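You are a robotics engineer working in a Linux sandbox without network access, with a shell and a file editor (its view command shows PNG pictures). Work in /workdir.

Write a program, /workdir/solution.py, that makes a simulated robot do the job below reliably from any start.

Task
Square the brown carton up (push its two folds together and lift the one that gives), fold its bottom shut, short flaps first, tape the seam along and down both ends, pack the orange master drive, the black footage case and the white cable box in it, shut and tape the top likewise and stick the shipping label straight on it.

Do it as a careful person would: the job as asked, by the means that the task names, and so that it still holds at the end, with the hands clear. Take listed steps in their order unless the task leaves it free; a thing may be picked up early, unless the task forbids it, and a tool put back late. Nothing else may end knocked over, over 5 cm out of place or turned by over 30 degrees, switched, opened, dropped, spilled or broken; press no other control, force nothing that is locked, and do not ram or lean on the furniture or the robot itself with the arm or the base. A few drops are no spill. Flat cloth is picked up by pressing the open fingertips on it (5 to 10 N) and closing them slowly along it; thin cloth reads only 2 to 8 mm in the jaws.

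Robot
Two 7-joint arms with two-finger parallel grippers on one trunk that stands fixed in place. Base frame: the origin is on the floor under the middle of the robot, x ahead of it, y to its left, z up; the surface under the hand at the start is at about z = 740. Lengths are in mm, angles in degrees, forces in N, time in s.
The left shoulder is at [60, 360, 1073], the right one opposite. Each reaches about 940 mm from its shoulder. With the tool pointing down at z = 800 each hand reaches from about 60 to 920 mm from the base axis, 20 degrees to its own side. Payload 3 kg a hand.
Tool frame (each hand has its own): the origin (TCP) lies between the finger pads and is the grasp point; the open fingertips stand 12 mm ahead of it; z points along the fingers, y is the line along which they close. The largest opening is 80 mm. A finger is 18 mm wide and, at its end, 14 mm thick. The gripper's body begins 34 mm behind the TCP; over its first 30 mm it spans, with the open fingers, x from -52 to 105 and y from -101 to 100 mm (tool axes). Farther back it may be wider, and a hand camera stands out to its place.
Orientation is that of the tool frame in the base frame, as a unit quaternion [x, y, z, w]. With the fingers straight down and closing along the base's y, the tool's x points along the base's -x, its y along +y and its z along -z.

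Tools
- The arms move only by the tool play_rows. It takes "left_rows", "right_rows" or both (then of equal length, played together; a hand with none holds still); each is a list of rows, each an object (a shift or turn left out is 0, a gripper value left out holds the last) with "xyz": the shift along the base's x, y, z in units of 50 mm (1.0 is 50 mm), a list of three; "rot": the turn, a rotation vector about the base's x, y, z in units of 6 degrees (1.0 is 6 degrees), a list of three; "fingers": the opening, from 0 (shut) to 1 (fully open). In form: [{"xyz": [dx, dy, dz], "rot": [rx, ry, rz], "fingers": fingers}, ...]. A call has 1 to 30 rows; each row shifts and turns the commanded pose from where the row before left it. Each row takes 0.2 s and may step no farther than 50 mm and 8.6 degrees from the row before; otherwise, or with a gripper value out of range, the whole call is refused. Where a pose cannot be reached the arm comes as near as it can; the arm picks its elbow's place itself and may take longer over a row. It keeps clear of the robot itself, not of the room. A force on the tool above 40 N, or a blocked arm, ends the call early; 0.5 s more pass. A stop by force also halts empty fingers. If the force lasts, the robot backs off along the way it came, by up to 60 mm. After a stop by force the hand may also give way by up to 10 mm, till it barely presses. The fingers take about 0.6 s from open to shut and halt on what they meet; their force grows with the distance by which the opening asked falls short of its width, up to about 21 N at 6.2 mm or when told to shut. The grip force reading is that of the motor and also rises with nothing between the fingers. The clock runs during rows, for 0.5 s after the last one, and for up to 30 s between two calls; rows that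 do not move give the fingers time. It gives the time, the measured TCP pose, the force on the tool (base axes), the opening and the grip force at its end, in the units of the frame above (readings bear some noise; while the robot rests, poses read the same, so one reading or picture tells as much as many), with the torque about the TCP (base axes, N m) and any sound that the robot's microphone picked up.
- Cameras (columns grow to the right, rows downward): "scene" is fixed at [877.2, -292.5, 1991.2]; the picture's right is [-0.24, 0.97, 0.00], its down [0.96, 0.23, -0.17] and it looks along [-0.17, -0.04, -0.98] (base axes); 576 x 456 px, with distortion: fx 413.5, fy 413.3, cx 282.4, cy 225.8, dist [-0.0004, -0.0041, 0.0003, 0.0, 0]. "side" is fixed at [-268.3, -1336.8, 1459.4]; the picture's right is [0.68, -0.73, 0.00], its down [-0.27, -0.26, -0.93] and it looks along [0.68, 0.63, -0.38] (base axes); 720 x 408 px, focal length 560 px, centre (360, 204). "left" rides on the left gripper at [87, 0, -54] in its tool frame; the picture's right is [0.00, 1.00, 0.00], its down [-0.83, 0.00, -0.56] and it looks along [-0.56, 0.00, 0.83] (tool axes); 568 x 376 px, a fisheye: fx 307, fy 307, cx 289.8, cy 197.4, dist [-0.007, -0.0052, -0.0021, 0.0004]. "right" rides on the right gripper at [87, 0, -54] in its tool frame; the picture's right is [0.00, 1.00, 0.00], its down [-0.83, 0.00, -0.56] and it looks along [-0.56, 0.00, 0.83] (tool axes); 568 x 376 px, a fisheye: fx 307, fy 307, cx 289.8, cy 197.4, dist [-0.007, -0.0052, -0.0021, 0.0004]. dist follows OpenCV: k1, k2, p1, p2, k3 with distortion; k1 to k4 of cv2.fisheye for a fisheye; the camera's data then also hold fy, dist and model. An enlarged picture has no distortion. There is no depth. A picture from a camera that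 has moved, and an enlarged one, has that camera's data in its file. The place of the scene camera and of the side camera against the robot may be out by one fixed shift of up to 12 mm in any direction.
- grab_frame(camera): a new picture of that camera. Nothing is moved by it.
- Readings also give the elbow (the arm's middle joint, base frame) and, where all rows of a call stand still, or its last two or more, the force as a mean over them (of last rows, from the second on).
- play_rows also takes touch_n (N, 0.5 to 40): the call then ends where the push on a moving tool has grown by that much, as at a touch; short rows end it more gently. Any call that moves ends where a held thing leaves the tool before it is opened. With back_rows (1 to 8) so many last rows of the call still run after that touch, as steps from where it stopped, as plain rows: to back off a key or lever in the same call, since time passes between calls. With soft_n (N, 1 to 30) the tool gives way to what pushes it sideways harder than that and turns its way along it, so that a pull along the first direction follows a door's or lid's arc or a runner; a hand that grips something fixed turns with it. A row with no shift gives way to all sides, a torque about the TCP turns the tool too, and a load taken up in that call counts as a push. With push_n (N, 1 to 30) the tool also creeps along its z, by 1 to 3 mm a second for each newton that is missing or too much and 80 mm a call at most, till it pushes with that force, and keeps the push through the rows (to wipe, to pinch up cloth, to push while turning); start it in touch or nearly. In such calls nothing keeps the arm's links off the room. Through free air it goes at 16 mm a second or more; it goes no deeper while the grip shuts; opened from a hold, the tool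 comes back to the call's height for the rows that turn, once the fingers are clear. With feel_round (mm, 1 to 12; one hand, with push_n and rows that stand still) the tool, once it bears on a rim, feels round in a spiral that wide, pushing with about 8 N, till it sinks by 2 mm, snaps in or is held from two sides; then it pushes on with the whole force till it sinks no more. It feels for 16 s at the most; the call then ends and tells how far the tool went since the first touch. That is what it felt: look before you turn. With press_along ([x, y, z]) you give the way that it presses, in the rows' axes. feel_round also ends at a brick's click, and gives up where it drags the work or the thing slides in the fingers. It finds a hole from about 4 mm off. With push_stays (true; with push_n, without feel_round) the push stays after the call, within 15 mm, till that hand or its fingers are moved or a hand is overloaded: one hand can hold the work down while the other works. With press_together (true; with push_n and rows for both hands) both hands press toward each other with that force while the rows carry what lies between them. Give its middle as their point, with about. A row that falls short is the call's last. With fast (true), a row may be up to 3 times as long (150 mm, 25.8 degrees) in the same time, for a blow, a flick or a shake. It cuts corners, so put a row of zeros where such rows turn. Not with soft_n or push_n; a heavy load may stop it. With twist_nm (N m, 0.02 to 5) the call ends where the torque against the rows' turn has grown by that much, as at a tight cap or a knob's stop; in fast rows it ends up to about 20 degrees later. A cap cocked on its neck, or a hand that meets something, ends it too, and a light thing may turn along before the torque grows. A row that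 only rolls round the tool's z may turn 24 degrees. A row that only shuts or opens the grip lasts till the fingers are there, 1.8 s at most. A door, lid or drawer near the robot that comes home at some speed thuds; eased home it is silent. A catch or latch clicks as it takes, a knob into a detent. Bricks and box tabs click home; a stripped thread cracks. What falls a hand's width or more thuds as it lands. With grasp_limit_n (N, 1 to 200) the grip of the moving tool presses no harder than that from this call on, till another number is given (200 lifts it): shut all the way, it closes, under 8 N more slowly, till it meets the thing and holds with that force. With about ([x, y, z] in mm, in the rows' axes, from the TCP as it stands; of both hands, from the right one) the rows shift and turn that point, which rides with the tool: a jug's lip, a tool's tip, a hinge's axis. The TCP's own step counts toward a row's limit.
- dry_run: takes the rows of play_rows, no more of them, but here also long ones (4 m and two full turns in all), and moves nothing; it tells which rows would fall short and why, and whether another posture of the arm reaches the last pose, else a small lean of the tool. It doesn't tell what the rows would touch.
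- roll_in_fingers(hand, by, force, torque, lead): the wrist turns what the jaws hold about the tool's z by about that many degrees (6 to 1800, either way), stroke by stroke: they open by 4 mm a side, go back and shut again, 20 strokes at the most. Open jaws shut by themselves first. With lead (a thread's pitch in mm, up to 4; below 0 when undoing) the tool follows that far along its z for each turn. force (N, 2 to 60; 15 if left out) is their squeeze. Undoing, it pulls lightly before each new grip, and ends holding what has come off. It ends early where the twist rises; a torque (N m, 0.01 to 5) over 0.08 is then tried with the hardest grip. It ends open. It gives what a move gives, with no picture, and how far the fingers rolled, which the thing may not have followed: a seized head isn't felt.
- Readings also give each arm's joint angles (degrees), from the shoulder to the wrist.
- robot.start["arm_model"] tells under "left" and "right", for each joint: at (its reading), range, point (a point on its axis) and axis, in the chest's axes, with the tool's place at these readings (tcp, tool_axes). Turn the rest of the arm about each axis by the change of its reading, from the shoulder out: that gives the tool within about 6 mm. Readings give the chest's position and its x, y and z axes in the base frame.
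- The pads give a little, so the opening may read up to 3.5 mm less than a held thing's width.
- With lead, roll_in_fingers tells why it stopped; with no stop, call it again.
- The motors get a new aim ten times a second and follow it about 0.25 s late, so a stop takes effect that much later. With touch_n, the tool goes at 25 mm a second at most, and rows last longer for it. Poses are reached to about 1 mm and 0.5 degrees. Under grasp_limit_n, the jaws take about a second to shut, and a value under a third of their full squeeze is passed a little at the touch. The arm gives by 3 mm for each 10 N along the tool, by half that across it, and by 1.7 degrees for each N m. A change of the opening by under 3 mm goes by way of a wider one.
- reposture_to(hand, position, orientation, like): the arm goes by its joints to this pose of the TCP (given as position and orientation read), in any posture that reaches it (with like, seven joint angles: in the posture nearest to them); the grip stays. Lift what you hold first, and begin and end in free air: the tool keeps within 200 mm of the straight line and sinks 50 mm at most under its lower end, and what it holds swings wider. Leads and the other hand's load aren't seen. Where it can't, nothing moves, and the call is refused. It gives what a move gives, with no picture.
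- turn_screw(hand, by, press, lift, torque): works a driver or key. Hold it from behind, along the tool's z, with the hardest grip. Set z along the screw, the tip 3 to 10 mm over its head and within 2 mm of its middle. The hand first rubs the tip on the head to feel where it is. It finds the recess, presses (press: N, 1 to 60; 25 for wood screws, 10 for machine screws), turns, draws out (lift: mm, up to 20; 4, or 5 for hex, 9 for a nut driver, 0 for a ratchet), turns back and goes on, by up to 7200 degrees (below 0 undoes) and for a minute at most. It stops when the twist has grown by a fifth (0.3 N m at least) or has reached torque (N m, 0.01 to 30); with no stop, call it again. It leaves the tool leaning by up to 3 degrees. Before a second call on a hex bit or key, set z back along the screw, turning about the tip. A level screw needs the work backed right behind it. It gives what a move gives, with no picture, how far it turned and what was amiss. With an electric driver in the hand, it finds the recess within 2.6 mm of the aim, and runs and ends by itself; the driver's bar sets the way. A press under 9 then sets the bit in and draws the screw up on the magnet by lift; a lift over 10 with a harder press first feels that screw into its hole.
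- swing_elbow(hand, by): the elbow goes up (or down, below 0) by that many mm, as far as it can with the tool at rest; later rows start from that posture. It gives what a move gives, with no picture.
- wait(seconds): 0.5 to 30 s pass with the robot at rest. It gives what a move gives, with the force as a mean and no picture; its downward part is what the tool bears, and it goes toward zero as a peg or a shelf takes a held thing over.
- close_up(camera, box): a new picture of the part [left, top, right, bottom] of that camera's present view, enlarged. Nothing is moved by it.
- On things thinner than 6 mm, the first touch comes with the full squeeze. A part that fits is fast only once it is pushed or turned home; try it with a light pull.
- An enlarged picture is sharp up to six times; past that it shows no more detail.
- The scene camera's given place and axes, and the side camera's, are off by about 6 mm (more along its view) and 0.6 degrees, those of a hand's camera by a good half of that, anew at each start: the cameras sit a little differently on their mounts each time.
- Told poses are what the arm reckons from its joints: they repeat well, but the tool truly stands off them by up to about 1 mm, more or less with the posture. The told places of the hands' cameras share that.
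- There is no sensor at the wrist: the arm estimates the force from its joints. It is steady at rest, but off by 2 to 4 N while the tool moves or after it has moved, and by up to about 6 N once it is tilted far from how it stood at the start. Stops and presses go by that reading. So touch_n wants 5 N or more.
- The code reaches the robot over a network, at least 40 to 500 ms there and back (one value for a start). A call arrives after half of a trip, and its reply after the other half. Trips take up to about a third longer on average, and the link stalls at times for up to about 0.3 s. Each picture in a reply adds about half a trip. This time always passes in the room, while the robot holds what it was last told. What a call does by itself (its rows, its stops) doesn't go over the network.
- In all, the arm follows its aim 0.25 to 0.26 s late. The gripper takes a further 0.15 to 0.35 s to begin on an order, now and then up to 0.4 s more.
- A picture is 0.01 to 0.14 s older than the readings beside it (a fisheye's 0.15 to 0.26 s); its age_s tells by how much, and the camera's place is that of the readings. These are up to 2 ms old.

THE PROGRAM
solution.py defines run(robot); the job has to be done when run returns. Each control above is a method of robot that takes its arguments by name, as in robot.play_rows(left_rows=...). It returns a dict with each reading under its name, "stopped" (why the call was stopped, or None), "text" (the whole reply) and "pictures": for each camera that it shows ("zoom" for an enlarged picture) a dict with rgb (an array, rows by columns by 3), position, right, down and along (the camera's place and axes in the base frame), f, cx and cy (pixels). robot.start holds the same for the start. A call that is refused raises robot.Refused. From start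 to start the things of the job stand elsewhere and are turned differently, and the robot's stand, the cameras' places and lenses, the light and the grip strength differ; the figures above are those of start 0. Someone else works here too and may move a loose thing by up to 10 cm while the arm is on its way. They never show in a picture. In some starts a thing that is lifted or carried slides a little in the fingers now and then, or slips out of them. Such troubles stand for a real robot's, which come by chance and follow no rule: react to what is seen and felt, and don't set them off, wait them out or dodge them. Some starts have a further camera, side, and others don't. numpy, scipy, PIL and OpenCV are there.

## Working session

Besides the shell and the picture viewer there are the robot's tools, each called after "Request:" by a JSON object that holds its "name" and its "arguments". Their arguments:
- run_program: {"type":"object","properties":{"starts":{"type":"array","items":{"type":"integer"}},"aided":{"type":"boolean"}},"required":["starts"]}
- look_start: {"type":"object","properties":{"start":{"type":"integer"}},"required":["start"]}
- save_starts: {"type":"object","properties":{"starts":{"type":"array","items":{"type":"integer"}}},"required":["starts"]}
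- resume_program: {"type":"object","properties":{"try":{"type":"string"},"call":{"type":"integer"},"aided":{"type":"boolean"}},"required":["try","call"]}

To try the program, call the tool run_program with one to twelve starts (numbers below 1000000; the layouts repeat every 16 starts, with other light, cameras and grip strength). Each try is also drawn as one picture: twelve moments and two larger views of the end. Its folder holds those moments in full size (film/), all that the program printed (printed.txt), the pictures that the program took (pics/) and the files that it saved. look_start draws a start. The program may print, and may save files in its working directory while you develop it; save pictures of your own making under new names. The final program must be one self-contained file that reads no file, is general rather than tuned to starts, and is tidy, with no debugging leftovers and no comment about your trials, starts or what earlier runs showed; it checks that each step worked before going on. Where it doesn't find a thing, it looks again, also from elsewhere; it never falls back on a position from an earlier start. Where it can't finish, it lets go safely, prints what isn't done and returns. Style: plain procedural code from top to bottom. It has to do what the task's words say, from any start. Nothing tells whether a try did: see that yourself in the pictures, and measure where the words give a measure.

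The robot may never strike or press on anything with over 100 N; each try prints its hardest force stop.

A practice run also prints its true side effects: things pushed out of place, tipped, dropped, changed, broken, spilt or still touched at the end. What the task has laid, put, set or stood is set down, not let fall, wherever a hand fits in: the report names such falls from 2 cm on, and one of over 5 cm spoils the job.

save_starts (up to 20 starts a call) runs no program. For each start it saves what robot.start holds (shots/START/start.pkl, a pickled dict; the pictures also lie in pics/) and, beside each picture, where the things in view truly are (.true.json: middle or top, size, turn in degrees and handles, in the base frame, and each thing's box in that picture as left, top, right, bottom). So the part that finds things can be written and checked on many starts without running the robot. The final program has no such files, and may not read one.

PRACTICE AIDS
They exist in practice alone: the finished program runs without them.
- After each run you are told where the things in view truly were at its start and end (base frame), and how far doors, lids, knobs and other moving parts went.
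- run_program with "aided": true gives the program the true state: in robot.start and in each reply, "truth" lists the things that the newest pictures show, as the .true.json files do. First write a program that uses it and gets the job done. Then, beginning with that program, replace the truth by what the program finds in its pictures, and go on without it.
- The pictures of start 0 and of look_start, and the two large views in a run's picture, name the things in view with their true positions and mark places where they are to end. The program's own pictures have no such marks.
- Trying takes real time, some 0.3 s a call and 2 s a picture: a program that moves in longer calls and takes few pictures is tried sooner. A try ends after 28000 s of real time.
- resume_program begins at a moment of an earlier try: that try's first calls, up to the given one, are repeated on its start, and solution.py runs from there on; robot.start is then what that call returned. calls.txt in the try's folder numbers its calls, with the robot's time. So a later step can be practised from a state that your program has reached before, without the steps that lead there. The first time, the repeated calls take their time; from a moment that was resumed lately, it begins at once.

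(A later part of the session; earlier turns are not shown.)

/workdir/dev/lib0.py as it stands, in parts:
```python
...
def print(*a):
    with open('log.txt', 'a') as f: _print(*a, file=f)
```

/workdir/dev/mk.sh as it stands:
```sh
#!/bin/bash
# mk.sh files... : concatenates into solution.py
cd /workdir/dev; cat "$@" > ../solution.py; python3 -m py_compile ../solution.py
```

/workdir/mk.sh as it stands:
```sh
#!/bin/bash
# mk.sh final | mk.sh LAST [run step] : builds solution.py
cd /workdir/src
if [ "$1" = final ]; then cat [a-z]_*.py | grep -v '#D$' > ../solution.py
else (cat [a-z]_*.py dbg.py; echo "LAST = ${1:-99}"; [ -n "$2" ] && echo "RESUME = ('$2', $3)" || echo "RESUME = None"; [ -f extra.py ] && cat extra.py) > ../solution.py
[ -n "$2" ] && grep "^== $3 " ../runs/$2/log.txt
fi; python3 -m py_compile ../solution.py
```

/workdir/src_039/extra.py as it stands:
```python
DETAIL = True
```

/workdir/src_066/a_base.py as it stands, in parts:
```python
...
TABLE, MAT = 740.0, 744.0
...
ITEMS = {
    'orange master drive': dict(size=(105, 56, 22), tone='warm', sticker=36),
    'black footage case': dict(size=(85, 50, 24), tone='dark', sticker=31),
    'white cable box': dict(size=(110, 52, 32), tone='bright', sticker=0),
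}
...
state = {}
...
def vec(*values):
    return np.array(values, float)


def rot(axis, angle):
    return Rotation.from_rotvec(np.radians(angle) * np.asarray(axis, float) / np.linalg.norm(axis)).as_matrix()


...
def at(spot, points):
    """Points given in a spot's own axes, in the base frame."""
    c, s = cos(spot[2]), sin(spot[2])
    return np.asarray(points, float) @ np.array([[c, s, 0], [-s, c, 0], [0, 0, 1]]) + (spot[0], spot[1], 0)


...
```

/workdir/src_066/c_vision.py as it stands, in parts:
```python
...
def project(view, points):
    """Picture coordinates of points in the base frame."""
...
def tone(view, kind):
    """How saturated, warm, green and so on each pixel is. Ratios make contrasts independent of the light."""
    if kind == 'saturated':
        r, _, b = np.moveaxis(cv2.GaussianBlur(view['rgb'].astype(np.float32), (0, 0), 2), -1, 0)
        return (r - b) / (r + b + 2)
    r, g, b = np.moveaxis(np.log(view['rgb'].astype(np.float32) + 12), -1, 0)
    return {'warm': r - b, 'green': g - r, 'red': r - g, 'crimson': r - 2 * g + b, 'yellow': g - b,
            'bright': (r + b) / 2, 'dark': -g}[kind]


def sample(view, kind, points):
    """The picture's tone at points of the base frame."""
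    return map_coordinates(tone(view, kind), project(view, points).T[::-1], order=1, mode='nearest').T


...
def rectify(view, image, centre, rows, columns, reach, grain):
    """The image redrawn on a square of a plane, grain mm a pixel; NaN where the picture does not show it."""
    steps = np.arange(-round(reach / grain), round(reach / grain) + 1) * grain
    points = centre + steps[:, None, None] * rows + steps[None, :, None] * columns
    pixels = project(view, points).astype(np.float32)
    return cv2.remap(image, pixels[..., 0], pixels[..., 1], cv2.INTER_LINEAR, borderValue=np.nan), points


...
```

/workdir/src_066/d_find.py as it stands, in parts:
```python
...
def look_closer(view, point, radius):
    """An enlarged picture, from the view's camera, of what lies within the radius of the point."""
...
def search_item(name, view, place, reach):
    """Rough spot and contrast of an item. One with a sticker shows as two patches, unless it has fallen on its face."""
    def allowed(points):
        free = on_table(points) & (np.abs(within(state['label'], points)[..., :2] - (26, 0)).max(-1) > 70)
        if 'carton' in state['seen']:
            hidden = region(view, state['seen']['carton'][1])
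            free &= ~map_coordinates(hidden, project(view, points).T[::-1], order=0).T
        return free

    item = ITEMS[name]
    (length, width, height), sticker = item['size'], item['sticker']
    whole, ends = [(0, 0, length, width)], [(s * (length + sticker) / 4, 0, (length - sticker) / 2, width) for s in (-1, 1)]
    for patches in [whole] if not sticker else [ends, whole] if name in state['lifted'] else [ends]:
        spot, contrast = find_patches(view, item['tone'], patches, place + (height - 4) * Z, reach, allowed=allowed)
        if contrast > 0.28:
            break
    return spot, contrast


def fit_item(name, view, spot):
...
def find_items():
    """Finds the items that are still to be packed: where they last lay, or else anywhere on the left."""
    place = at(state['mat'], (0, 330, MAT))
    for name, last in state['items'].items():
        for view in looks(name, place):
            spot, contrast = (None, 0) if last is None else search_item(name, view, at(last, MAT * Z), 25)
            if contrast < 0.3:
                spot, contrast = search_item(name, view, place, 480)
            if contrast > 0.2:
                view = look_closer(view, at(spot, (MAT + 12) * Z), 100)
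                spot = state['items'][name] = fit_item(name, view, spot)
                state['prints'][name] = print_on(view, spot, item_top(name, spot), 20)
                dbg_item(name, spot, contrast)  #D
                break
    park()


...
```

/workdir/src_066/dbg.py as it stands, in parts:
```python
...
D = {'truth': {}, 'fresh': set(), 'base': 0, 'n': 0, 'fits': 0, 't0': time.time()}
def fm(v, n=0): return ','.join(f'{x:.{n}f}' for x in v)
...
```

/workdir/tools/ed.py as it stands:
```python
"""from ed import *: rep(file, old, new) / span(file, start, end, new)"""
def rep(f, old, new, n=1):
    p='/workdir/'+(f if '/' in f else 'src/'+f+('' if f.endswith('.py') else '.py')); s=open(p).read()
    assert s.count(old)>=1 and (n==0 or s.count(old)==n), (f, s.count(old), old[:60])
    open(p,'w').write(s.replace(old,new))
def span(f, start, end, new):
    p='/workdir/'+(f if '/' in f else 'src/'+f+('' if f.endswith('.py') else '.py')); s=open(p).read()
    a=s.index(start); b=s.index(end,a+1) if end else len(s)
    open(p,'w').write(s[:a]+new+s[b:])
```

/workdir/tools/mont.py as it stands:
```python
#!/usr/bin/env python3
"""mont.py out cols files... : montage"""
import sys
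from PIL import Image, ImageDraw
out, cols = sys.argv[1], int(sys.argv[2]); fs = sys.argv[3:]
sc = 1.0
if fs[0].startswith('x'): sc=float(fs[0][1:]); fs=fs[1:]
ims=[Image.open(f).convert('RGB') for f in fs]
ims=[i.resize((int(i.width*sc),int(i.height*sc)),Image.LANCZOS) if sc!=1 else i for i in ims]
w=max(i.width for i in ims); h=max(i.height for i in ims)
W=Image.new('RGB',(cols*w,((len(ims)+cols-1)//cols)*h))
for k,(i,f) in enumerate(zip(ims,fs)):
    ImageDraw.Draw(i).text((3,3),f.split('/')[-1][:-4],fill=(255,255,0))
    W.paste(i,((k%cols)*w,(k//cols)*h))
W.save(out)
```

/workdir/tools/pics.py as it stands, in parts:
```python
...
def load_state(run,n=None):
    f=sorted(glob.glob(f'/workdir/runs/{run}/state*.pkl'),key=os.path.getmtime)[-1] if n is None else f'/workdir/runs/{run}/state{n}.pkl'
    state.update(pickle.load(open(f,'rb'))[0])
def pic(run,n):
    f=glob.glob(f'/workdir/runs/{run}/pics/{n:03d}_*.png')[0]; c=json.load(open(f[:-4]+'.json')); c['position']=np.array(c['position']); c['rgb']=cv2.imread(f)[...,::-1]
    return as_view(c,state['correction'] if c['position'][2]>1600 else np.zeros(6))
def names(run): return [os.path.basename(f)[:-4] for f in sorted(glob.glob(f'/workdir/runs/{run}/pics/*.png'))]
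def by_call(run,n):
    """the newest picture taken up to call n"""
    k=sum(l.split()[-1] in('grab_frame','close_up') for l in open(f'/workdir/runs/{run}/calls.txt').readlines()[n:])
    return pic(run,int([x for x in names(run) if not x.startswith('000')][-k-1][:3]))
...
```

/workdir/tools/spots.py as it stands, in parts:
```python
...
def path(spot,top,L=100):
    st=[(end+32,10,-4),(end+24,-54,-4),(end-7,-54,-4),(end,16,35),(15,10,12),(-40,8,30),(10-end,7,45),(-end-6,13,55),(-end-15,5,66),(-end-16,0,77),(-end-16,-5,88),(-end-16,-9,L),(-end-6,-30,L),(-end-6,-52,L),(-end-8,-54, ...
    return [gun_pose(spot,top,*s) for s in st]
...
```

View /workdir/pics/m.png

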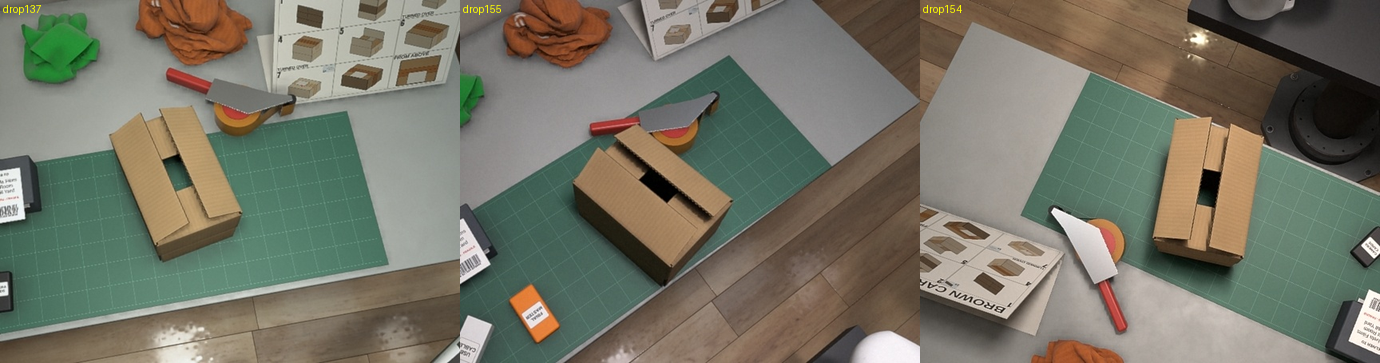

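```bash
cd /workdir && grep "black" runs/066_start152/log.txt | head -5; mv src/extra.py /tmp/extra.py; ./mk.sh 99; python3 - <<'E'
exec(open('/workdir/tools/pics.py').read())
run='066_start152'; load_state(run,7)
v=by_call(run,363); print(v['rgb'].shape)
im=cv2.resize(np.ascontiguousarray(v['rgb'][...,::-1]),None,fx=2,fy=2,interpolation=cv2.INTER_CUBIC)
for p,c in (((429,150,768),(0,255,0)),((429,-231,768),(0,0,255))): cv2.circle(im,tuple((project(v,p)*2).astype(int)),45,c,1)
cv2.imwrite('/workdir/pics/m.png', im)
E
cat runs/06[2-6]*/log.txt | grep -E "^   black" | grep -o " c0.[0-9]*" | sort | uniq -c | tr '\n' ' '
```

```text
   black 435,150,87 c0.23 err 5.8,0.3,0
   black 435,150,-93 c0.21 err 5.9,0.3,0
   black 435,150,87 c0.22 err 5.8,0.2,0
   black 429,-231,-15 c0.26 err 0.2,-380.5,78
== 7 pack the black footage case [call 360] t=859.8 real=921
(456, 576, 3)
      1  c0.21       1  c0.22       2  c0.23       2  c0.24       6  c0.25       2  c0.26       4  c0.33      11  c0.34      25  c0.35      16  c0.36      19  c0.37      20  c0.38      12  c0.39      14  c0.40      11  c0.41       4  c0.42       8  c0.43       4  c0.44       3  c0.46       5  c0.47      13  c0.48       7  c0.49       1  c0.55       1  c0.56       2  c0.57       1  c0.58       3  c0.59       1  c0.63       7  c0.66      31  c0.67       9  c0.68       1  c0.69       2  c0.70       4  c0.71       5  c0.72       3  c0.73       5  c0.85       1  c0.86       2  c0.87       5  c0.88       2  c0.90       1  c0.91       2  c0.92 
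```

View /workdir/pics/m.png

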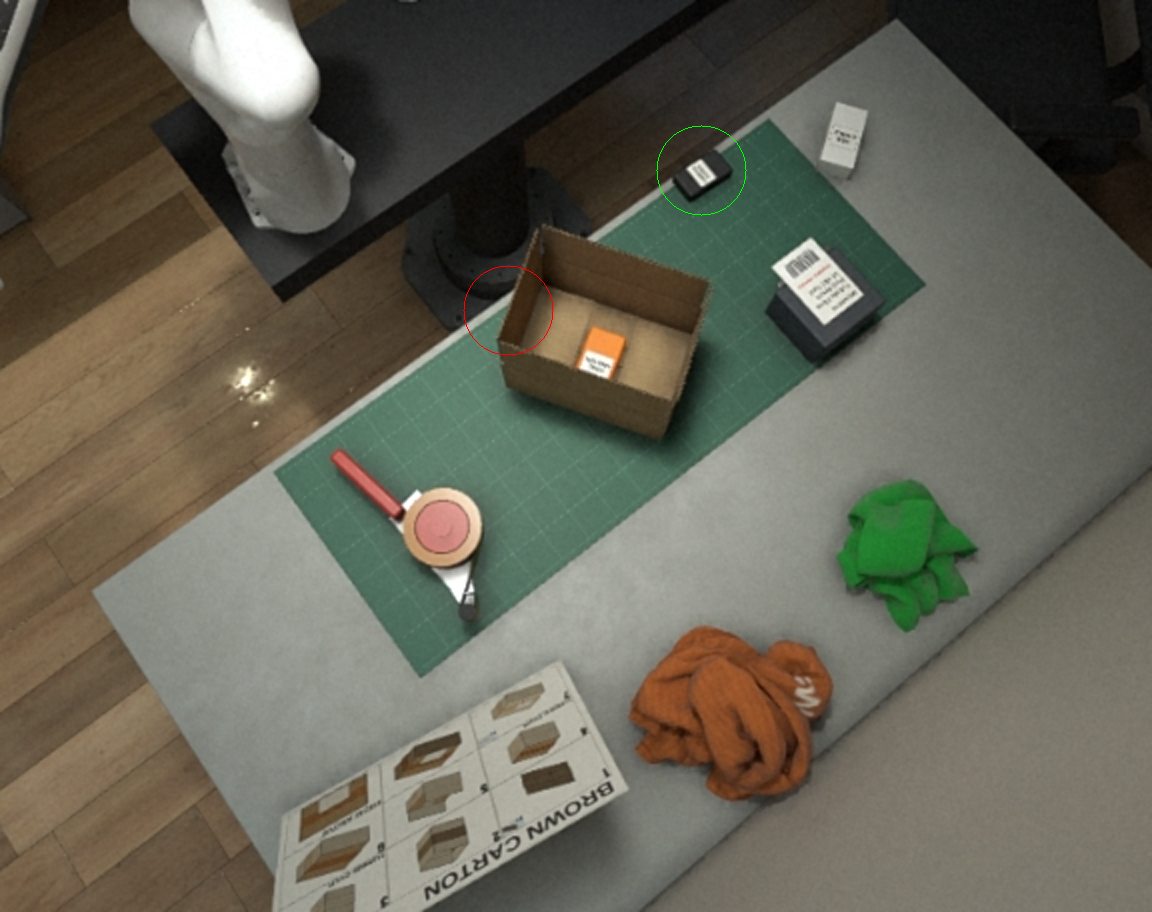

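```bash
cd /workdir && ls tools; ls shots | wc -l; sed -n 1,40p tools/items.py 2>/dev/null | cut -c1-250
```

```text
cam.py
cams.py
caps.py
drops.py
ed.py
ends.py
faces.py
guns.py
inside.py
kin.py
last.sh
layouts.py
log.sh
mock.py
mont.py
new.sh
pairs.py
pics.py
plan_plot.py
refit.py
rivals.py
seams.py
slips.py
spots.py
spots2.py
spots3.py
sum.sh
unused.py
v1.py
v2.py
wrist.py
96
```

```bash
cd /workdir && cat tools/rivals.py | cut -c1-300; echo ------; cat tools/v2.py | cut -c1-300; ls shots | tr '\n' ' '
```

```text
"""replays find_carton's two-shape decisions of runs: rivals.py runs..."""
import re,sys,time
exec(open('/workdir/tools/pics.py').read())
def dbg_fit(*a): pass
for run in sys.argv[1:]:
    load_state(run); step=0; rows={}
    for l in open(f'/workdir/runs/{run}/log.txt'):
        if l.startswith('=='): step=int(l.split()[1])
        m=re.match(r'\[(\d+)\] carton (\S+) c(\S+)',l)
        if m: rows.setdefault(step,[]).append((int(m[1]),vec(*map(float,m[2].split(','))),m[3]))
    S=standing_shape; out=[]; t0=time.time()
    tests=[(2,0,lying_shape,S(ON_FLAPS)),(2,1,S(ON_FLAPS),lying_shape),(5,0,S(ON_BOTTOM),upended_shape),(5,-1,S(ON_BOTTOM),upended_shape)]
    for st,mid in ((3,ON_FLAPS),(9,ON_BOTTOM)): tests+=[(st,-3,S(mid,90),S(mid)),(st,-1,S(mid,90,55),S(mid,90))]
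    for st,i,*shapes in tests:
        if st not in rows: continue
        n,fit,c=rows[st][i]; v=by_call(run,n); o=range(-100,101,25)
        g=[(*fit[:3]+(x+11,y-8,yaw+4),0) for x in o for y in o for yaw in (0,-12,12,-24,24)]
        f=[fit_outline(v,'warm',s,g,(12,5,1.5)) for s in shapes]
        out.append(f"{st}:{f[0][1]*100:.0f}/{f[1][1]*100:.0f}"+('!' if np.abs(f[0][0]-fit)[:2].max()>2 else ''))
    print(run,*out,f'{time.time()-t0:.0f}s')
------
import pickle,time
from PIL import Image
exec(open('/workdir/src/a_base.py').read()); exec(open('/workdir/src/c_vision.py').read())
np.set_printoptions(precision=0,suppress=True,linewidth=200)
rows=[]
for s in (0,3,9,10,12,15):
    d=pickle.load(open(f'/workdir/runs/029_start{s}/data.pkl','rb')); T=d['truth']; sc=as_view(d['scene'])
    ims=[cv2.resize(c['rgb'],(288,228),interpolation=cv2.INTER_AREA) for c in list(d['items'].values())+d['zooms'][:1]]
    rows.append(np.hstack(ims))
    si=[(c,p+R@FINGER_FACE,find_fingers(as_view(c),p,R)) for (p,R),c in d['pads']]; sc=as_view(d['scene'],camera_correction(si))
    m=np.array(T['green packing mat']['centre'])
    def col(P):
        u,v=project(sc,P).round().astype(int); return np.median(sc['rgb'][v-1:v+2,u-1:u+2].reshape(-1,3),0)
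    o=[col(m+(-120,-260,0)),col(m+(260,300,0)),col(np.array(T['brown carton']['centre']))]
    for n,(size,k) in ITEMS.items():
        t=T[n]; o.append(col(at((*t['centre'][:2],t['yaw']+90),(size[0]/2-12,0,t['foot_top_z'][1]))))
    print(s,*o)
Image.fromarray(np.vstack(rows)).save('pics/m.png')
0 1 10 11 12 13 14 15 2 2000 2001 2002 2003 2004 2005 2006 2007 2008 2009 2010 2011 2012 2013 2014 2015 2016 2017 2018 2019 2020 2021 2022 2023 2024 2025 2026 2027 2028 2029 2030 2031 2032 2033 2034 2035 2036 2037 2038 2039 2040 2041 2042 2043 2044 2045 2046 2047 2048 2049 2050 2051 2052 2053 2054 2055 2056 2057 2058 2059 2060 2061 2062 2063 2064 2065 2066 2067 2068 2069 2070 2077 2093 2109 2125 2141 2157 2173 2189 2205 3 4 5 6 7 8 9 
```

```bash
cd /workdir && cat > tools/items.py <<'E'
"""items.py K runs...: true against best false contrast of an item's search, on the pictures kept in the runs' states"""
import sys; args=sys.argv[1:]
exec(open('/workdir/tools/pics.py').read())
name=list(ITEMS)[int(args[0])]; _on=on_table
for run in args[1:]:
    out=[]
    for n in (2,6+int(args[0])):
        if not os.path.exists(f'/workdir/runs/{run}/state{n}.pkl'): continue
        load_state(run,n); state['lifted']=set()
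        if state.get('overview','scene')!='scene': continue
        v=state['seen']['carton'][0]; last=state['items'][name]
        if run=='066_start152' and name[0]=='b': last=vec(429,150,87)
        on_table=_on; _,c=search_item(name,v,at(last,MAT*Z),25)
        on_table=lambda p:_on(p)&(np.linalg.norm(p[...,:2]-last[:2],axis=-1)>70)
        s,f=search_item(name,v,at(state['mat'],(0,330,MAT)),480); out.append(f'{c*100:.0f}/{f*100:.0f}'+('!' if c<1.5*f else ''))
    print(run[-3:],*out,end=' | ',flush=True)
E
R=$(cd runs; ls -d 06[2-6]_*); A=$(echo $R | tr ' ' '\n' | sed -n '1~2p'); B=$(echo $R | tr ' ' '\n' | sed -n '2~2p'); time (python3 tools/items.py 1 $A > /tmp/a.txt & python3 tools/items.py 1 $B > /tmp/b.txt; wait); cat /tmp/a.txt /tmp/b.txt
```

```text
110 37/12 38/26! | 112 35/15 35/16 | 114 43/11 | 116 39/6 37/12 | 118 43/17 43/17 | 109 | 120 48/10 48/22 | 122 33/16 34/12 | 124 34/15 35/16 | 126 43/15 43/31! | 128 39/16 39/14 | 121 49/19 47/24 | 125 67/16 68/13 | 131 71/12 72/13 | 133 36/14 36/11 | 135 91/17 88/21 | 137 38/14 38/30! | 139 38/25 | 141 48/13 | 143 39/16 | 145 40/17 | 147 69/12 | 149 40/12 | 151 85/15 85/37 | 153 35/9 35/8 | 155 41/15 40/15 | 111 37/13 37/13 | 113 35/15 35/13 | 115 71/11 71/10 | 117 36/22 35/22 | 119 87/15 88/25 | 114 43/11 46/14 | 121 49/18 | 123 39/13 38/20 | 125 67/16 | 127 35/17 35/16 | 129 37/17 37/10 | 123 38/13 38/21 | 130 41/17 41/16 | 132 40/10 41/12 | 134 37/17 37/18 | 136 46/12 48/25 | 138 38/18 37/20 | 140 49/9 | 142 37/13 37/24 | 144 41/17 | 146 20/14! | 148 39/13 | 150 40/16 | 152 24/16 24/26! | 154 37/17 | 156 23/16! 23/23! | 
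real	1m9.630s
user	2m5.617s
sys	0m9.535s
```

```bash
cd /workdir && PYTHONPATH=tools:$PYTHONPATH python3 - <<'E'
from ed import *
rep('c_vision', "'dark': -g}", "'dark': -np.maximum(r, g)}")
E
./mk.sh 99; cat > /tmp/it.sh <<'E'
cd /workdir; R=$(cd runs; ls -d 06[2-6]_*); A=$(echo $R | tr ' ' '\n' | sed -n '1~2p'); B=$(echo $R | tr ' ' '\n' | sed -n '2~2p'); python3 tools/items.py $1 $A > /tmp/a.txt & python3 tools/items.py $1 $B > /tmp/b.txt; wait; cat /tmp/a.txt /tmp/b.txt; echo
E
bash /tmp/it.sh 1; bash /tmp/it.sh 0;  bash /tmp/it.sh 2
```

```text
110 37/14 38/23 | 112 35/17 35/16 | 114 41/13 | 116 39/6 37/15 | 118 43/17 43/17 | 109 | 120 48/10 48/22 | 122 31/17 31/13 | 124 34/15 35/16 | 126 40/17 41/32! | 128 37/16 37/11 | 121 49/19 47/24 | 125 66/18 66/16 | 131 71/17 72/17 | 133 34/14 34/10 | 135 89/17 88/23 | 137 38/13 38/30! | 139 37/24 | 141 48/12 | 143 34/15 | 145 37/20 | 147 69/20 | 149 40/10 | 151 85/17 85/37 | 153 35/11 35/8 | 155 41/15 40/15 | 111 37/12 36/13 | 113 35/16 35/14 | 115 71/17 70/15 | 117 36/22 35/23 | 119 87/18 87/25 | 114 41/13 44/11 | 121 49/18 | 123 34/13 33/22! | 125 66/18 | 127 33/17 33/16 | 129 37/20 37/14 | 123 34/13 33/21 | 130 46/17 46/17 | 132 38/14 40/8 | 134 37/18 37/18 | 136 42/14 44/22 | 138 38/17 37/19 | 140 49/10 | 142 34/16 35/27! | 144 41/16 | 146 25/17 | 148 36/11 | 150 38/17 | 152 27/15 27/20! | 154 34/16 | 156 23/17! 23/23! | 
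110 95/6 94/6 | 112 89/7 89/7 | 114 79/12 | 116 -0/5! -0/6! | 118 111/8 111/8 | 109 | 120 90/6 90/5 | 122 97/4 100/5 | 124 69/5 68/6 | 126 107/4 107/5 | 128 85/9 87/9 | 121 84/6 83/7 | 125 77/3 77/2 | 131 88/4 88/5 | 133 76/2 76/2 | 135 81/8 82/7 | 137 73/4 73/3 | 139 85/8 | 141 87/7 | 143 83/5 | 145 91/6 | 147 99/3 | 149 92/2 | 151 96/5 97/5 | 153 72/6 72/6 | 155 92/7 92/7 | 111 111/2 111/2 | 113 81/3 81/3 | 115 68/6 68/6 | 117 99/2 99/2 | 119 88/7 88/8 | 114 79/12 80/12 | 121 89/4 | 123 85/7 85/7 | 125 77/3 77/3 | 127 98/7 98/7 | 129 94/3 93/2 | 123 85/7 85/7 | 130 102/7 103/7 | 132 66/3 66/3 | 134 85/7 86/6 | 136 96/4 97/4 | 138 100/4 99/8 | 140 83/12 | 142 97/5 98/5 | 144 106/8 | 146 107/4 | 148 64/2 | 150 101/7 | 152 97/3 97/7 | 154 97/3 | 156 90/4 90/5 | 
110 59/33 59/19 | 112 73/28 73/13 | 114 50/29 | 116 51/29 51/11 | 118 105/32 105/18 | 109 | 120 46/38! 45/23 | 122 71/16 71/21 | 124 56/28 56/16 | 126 53/31 53/31 | 128 67/40 66/20 | 121 61/43! 62/20 | 125 83/27 83/18 | 131 96/38 94/20 | 133 67/22 67/22 | 135 89/48 90/28 | 137 64/41 64/22 | 139 103/25 | 141 66/38 | 143 60/22 | 145 50/28 | 147 91/36 | 149 66/18 | 151 102/39 101/30 | 153 68/26 68/17 | 155 105/19 106/17 | 111 62/21 62/19 | 113 47/27 47/20 | 115 83/30 81/13 | 117 76/13 75/13 | 119 103/30 102/20 | 114 50/30 51/14 | 121 61/35 | 123 102/27 103/27 | 125 83/26 | 127 60/18 60/15 | 129 51/44! 50/18 | 123 102/26 103/27 | 130 50/39! 50/24 | 132 44/36! 44/18 | 134 100/34 101/30 | 136 51/32 51/22 | 138 58/15 59/15 | 140 47/29 | 142 61/31 61/22 | 144 68/31 | 146 44/46! | 148 46/28 | 150 103/31 | 152 49/40! | 154 65/15 | 156 54/30 53/17 | 
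```

```bash
cd /workdir && python3 - <<'E'
import re
s=open('tools/items.py').read()
s=s.replace("v=state['seen']['carton'][0]; last","v=state['seen']['carton' if n>2 else 'tape gun'][0]; n==2 and state['seen'].pop('carton'); last")
s=s.replace("    print(run[-3:]","        if c<1.5*f: cv2.imwrite(f'/tmp/false_{args[0]}_{run[-3:]}_{n}.png',np.hstack([cv2.resize(cv2.getRectSubPix(np.ascontiguousarray(v['rgb'][...,::-1]),(56,56),tuple(map(float,project(v,at(q,(MAT+22)*Z))))),(140,140),interpolation=cv2.INTER_CUBIC) for q in (last,s)]))\n    print(run[-3:]")
s=s.replace("    print(run[-3:],*out,end=' | ',flush=True)","    if '!' in ''.join(out): print(run[-3:],*out,end=' | ',flush=True)\n    ALL+=[tuple(map(int,o.strip('!').split('/'))) for o in out]\nprint('least true',sorted(a for a,b in ALL)[:6],'most false',sorted(b for a,b in ALL)[-6:])").replace("_on=on_table\n","_on=on_table; ALL=[]\n")
open('tools/items.py','w').write(s)
E
rm -f /tmp/false_*; bash /tmp/it.sh 1;  bash /tmp/it.sh 2; python3 tools/mont.py pics/m.png 5 x1 /tmp/false_*
```

```text
126 40/17 41/32! | 137 38/17 38/30! | 139 36/24! | least true [31, 32, 33, 34, 34, 34] most false [23, 24, 24, 30, 32, 37]
117 35/23! 35/23 | 123 34/14 33/22! | 142 35/16 35/27! | 146 22/15! | 152 25/14 27/20! | 156 23/11 23/23! | least true [22, 23, 23, 25, 27, 32] most false [22, 23, 23, 23, 25, 27]

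120 45/38! 45/23 | 121 61/43! 62/20 | least true [45, 45, 50, 50, 51, 51] most false [38, 39, 40, 41, 43, 48]
129 51/44! 50/18 | 130 50/39! 50/24 | 132 45/36! 44/18 | 146 44/45! | 152 49/39! | least true [44, 44, 45, 47, 47, 47] most false [35, 36, 39, 39, 44, 45]
```

View /workdir/pics/m.png

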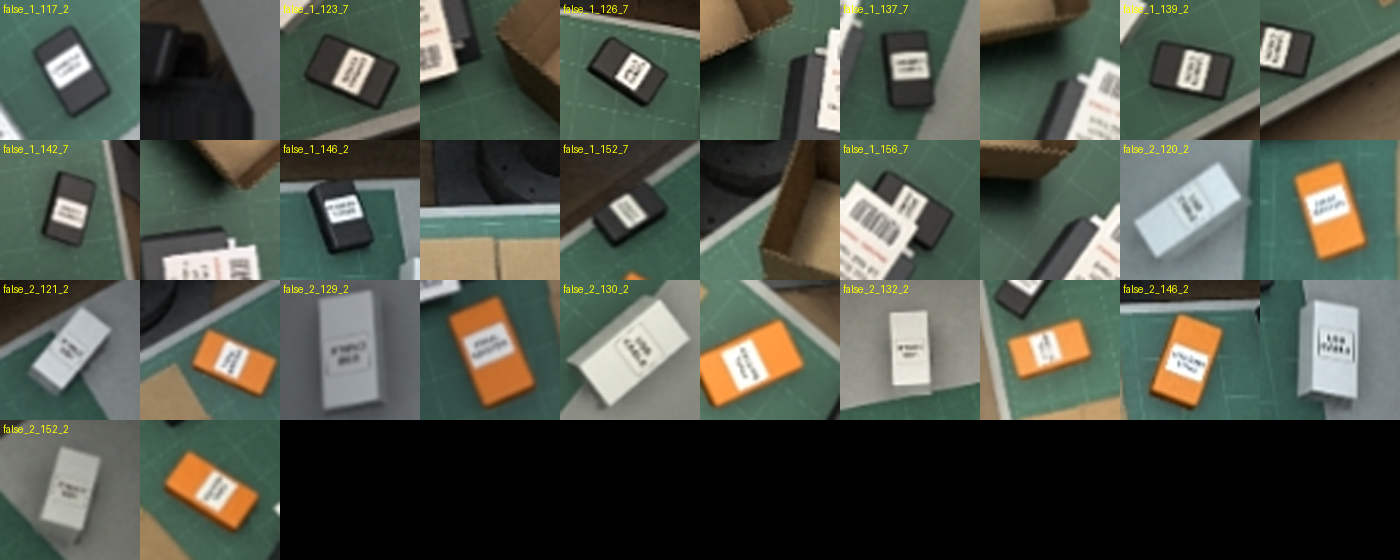

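```bash
cd /workdir && PYTHONPATH=tools:$PYTHONPATH python3 - <<'E'
from ed import *
rep('c_vision', "'bright': (r + b) / 2, 'dark'", "'bright': (r + b) / 2, 'white': np.minimum(r, b), 'dark'")
rep('a_base', "tone='bright'", "tone='white'")
rep('d_find', """.max(-1) > 70)
""", """.max(-1) > 70)
        free &= sample(view, 'green', points) < 0.25
""")
rep('d_find', """                spot, contrast = search_item(name, view, place, 480)
""", """                spot, contrast = max((spot, 1.3 * contrast), search_item(name, view, place, 480), key=lambda match: match[1])
""")
E
./mk.sh 99; sed -i "s/        on_table=_on; _,c/        if run=='065_start146' and name[0]=='w': on_table=_on; last=search_item(name,v,at(state['mat'],(0,330,MAT)),480)[0]; print(last)\n        on_table=_on; _,c/" tools/items.py
rm -f /tmp/false_*; bash /tmp/it.sh 1;  bash /tmp/it.sh 2; python3 tools/mont.py pics/m.png 5 x1 /tmp/false_*
for r in runs/06[2-6]*; do grep -E "^   (black|white|orang)" $r/log.txt | awk -v r=${r: -3} '{split($5,a,","); e=sqrt(a[1]^2+a[2]^2); if (e>2.5 || a[3]>3 || a[3]<-3) print r,$0}' | sort -u -k2,2; done
```

```text
126 40/17 41/32! | 137 38/17 38/30! | 139 36/24! | least true [31, 32, 33, 34, 34, 34] most false [20, 21, 21, 24, 30, 32]
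117 35/23! 35/23 | 142 35/16 35/27! | 146 22/15! | 152 25/14 27/20! | 156 23/11 23/23! | least true [22, 23, 23, 25, 27, 32] most false [22, 22, 23, 23, 23, 27]

least true [46, 46, 50, 51, 51, 51] most false [30, 31, 31, 32, 35, 42]
[568.  216.5 -12. ]
least true [45, 45, 46, 47, 47, 48] most false [29, 29, 30, 30, 31, 32]

117    black 448,135,-3 c0.36 err 3.2,0.2,-0
117    orang 581,263,-39 c0.99 err 4.2,-0.8,1
117    white 435,239,3 c0.76 err 3.4,-0.2,-1
118    white 568,170,-55 c1.05 err -2.6,0.2,0
124    black 544,73,-94 c0.34 err -2.2,0.3,-8
126    white 460,223,-77 c0.53 err 1.5,2.1,-1
130    black 451,133,10 c0.38 err 2.6,-1.6,-0
130    white 569,215,-11 c0.50 err 1.1,-2.4,-0
140    black 548,72,-86 c0.48 err 1.7,-2.1,-0
144    black 662,232,-4 c0.41 err 2.9,-0.7,-0
146    black 446,143,10 c0.41 err -2.4,8.4,0
146    white 469,13,-25 c0.45 err -98.9,-203.6,-14
151    black 479,216,-26 c0.86 err 2.2,-1.3,-0
152    black 435,150,87 c0.23 err 5.8,0.3,0
154    white 449,302,66 c0.64 err 1.4,-2.5,0
156    black 536,73,75 c0.24 err -9.7,-1.1,-19
```

View /workdir/pics/m.png

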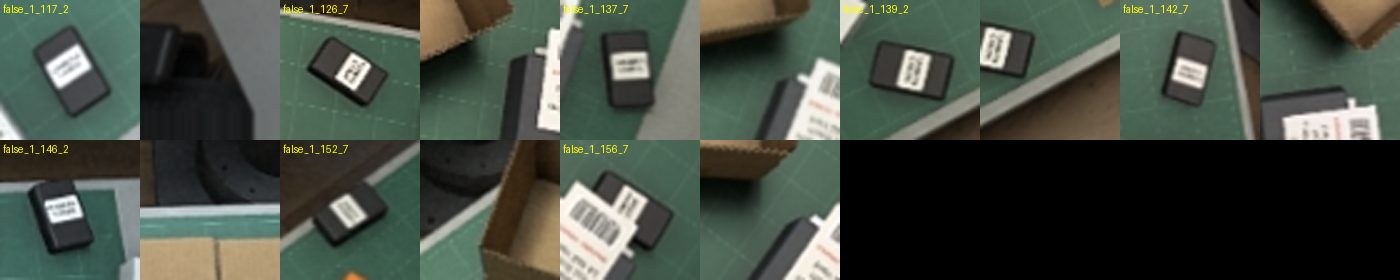

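```bash
cd /workdir && PYTHONPATH=tools:$PYTHONPATH python3 - <<'E'
from ed import *
rep('c_vision', "'dark': -np.maximum(r, g)}", "'dark': -g, 'black': np.minimum(r, b) - 2 * np.maximum(r, g)}")
rep('a_base', "tone='dark'", "tone='black'")
rep('d_find', """        free &= sample(view, 'green', points) < 0.25
""", "")
E
./mk.sh 99; rm -f /tmp/false_*; sed -i 's/c<1.5\*f/c<1.8*f/g' tools/items.py; bash /tmp/it.sh 1; python3 tools/mont.py pics/m.png 5 x1 /tmp/false_*
cat > tools/itemfit.py <<'E'
"""itemfit.py K runs...: refits the first close-up of an item, error against the truth"""
import sys; args=sys.argv[1:]
exec(open('/workdir/tools/pics.py').read())
def dbg_fit(v,s,x,c): D['c']=c
k=int(args[0]); name=list(ITEMS)[k]; E=[]
for run in args[1:]:
    log=open(f'/workdir/runs/{run}/log.txt').read(); m=re.search(rf'   {name[:5]} (\S+) c\S+ err (\S+)',log)
    if not m or '== 0' not in log: continue
    load_state(run,2); est,err=(vec(*map(float,g.split(','))) for g in m.groups()); true=est-err
    for n in [int(x[:3]) for x in names(run) if 'zoom' in x][6:16]:
        v=pic(run,n)
        if np.linalg.norm(project(v,at(true,756*Z))-vec(*v['rgb'].shape[1::-1])/2)<45: break
    else: continue
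    e=fit_item(name,v,true+(3,-3,5))-true; E.append(np.hypot(*e[:2]))
    if E[-1]>2.5 or abs(e[2])>3 or D['c']<.3*(k==1): print(run[-3:],fm(e,1),f"c{D['c']:.2f}",'was',fm(err,1),end=' | ')
print(len(E),'mean',np.mean(E))
E
python3 tools/itemfit.py 1 $(cd runs; ls -d 06[2-6]_*) > /tmp/a.txt & python3 tools/itemfit.py 2 $(cd runs; ls -d 06[2-6]_*); wait; cat /tmp/a.txt
```

```text
122 37/11 38/21! | 126 47/31! 49/37! | 137 55/15 55/38! | least true [37, 38, 41, 47, 47, 49] most false [30, 31, 36, 37, 38, 42]
134 51/33! 52/16 | 142 49/33! 48/28! | 156 31/13 30/24! | least true [30, 31, 38, 45, 45, 46] most false [28, 28, 29, 33, 33, 35]

117 3.8,-0.4,-0.6 c0.41 was 3.4,-0.2,-1.0 | 130 1.2,-2.8,-0.1 c0.30 was 1.1,-2.4,-0.0 | 152 -0.0,2.6,0.2 c0.30 was 0.5,2.3,0.0 | 50 mean 1.305900562606229
117 3.4,0.2,-0.1 c0.43 was 3.2,0.2,-0.0 | 118 -2.7,0.2,-0.3 c0.45 was -2.3,0.1,-0.0 | 124 -2.5,0.5,-7.8 c0.24 was -2.2,0.3,-8.0 | 134 2.4,-0.7,0.2 c0.35 was 2.2,-0.3,0.0 | 140 1.4,-2.3,-0.1 c0.46 was 1.7,-2.1,-0.0 | 144 2.8,-0.4,-0.1 c0.42 was 2.9,-0.7,-0.0 | 151 2.4,-1.6,-0.4 c0.44 was 2.2,-1.3,-0.0 | 50 mean 1.5182732601867917
```

View /workdir/pics/m.png

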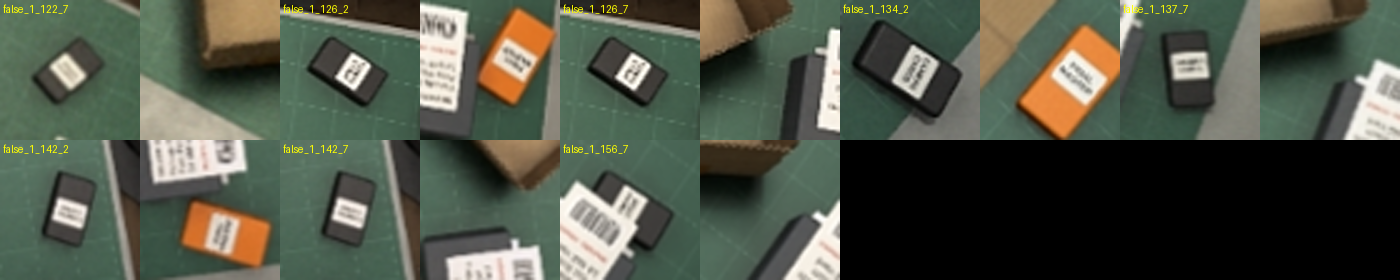

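```bash
cd /workdir && PYTHONPATH=tools:$PYTHONPATH python3 - <<'E'
from ed import *
rep('d_find', """        if 'carton' in state['seen']:
            hidden""", """        if patches is ends:
            free &= sample(view, 'white', points) > np.percentile(tone(view, 'white'), 99) - 0.9
        if 'carton' in state['seen']:
            hidden""")
rep('d_find', "One with a sticker shows as two patches, unless it has fallen on its face.", "A white sticker parts it into two patches, unless it has fallen on its face.")
E
./mk.sh 99; rm -f /tmp/false_*; bash /tmp/it.sh 1; bash /tmp/it.sh 0
```

```text
126 47/28! 49/30! | least true [37, 38, 41, 47, 47, 49] most false [28, 29, 29, 30, 30, 36]
134 51/32! 52/11 | least true [30, 31, 38, 45, 45, 46] most false [21, 22, 22, 29, 31, 32]

116 79/1 -3/4! | least true [-3, 68, 69, 71, 72, 73] most false [8, 8, 8, 9, 9, 12]
least true [65, 65, 66, 68, 69, 77] most false [7, 8, 8, 9, 12, 12]
```

```bash
cd /workdir && PYTHONPATH=tools:$PYTHONPATH python3 - <<'E'
from ed import *
rep('d_find', """            if contrast > 0.2:
                view = look_closer(view, at(spot, (MAT + 12)""", """            if contrast > 0.26:
                view = look_closer(view, at(spot, (MAT + 12)""")
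E
python3 - <<'E'
exec(open('/workdir/tools/pics.py').read())
ims=[]
for run,n,c,yaw in (('066_start154',157,(790,-419),-132),('066_start150',158,(744,-418),-118)):
    load_state(run); v=by_call(run,n); spot=vec(*at((*c,yaw),(-37.5,16,0))[:2],yaw); print(spot)
    A=rot(Z,yaw); im=np.ascontiguousarray(rectify(v,v['rgb'].astype(np.float32),at(spot,(40,0,790)),A[:,1],A[:,0],170,.5)[0][140:500,:,::-1].clip(0,255).astype(np.uint8))
    for x in range(-120,201,40): cv2.line(im,(2*(x+130),0),(2*(x+130),360),(255,255,0),1); cv2.putText(im,str(x),(2*(x+130),12),0,.4,(255,0,255),1)
    for y in range(-40,81,40): cv2.line(im,(0,200-2*y),(680,200-2*y),(255,255,0),1); cv2.putText(im,str(y),(0,200-2*y),0,.4,(255,0,255),1)
    ims.append(im)
cv2.imwrite('/workdir/pics/m.png',np.hstack(ims))
E
```

```text
[ 827.  -401.8 -132. ]
[ 775.7 -392.4 -118. ]<stdin>:5: RuntimeWarning: invalid value encountered in cast
```

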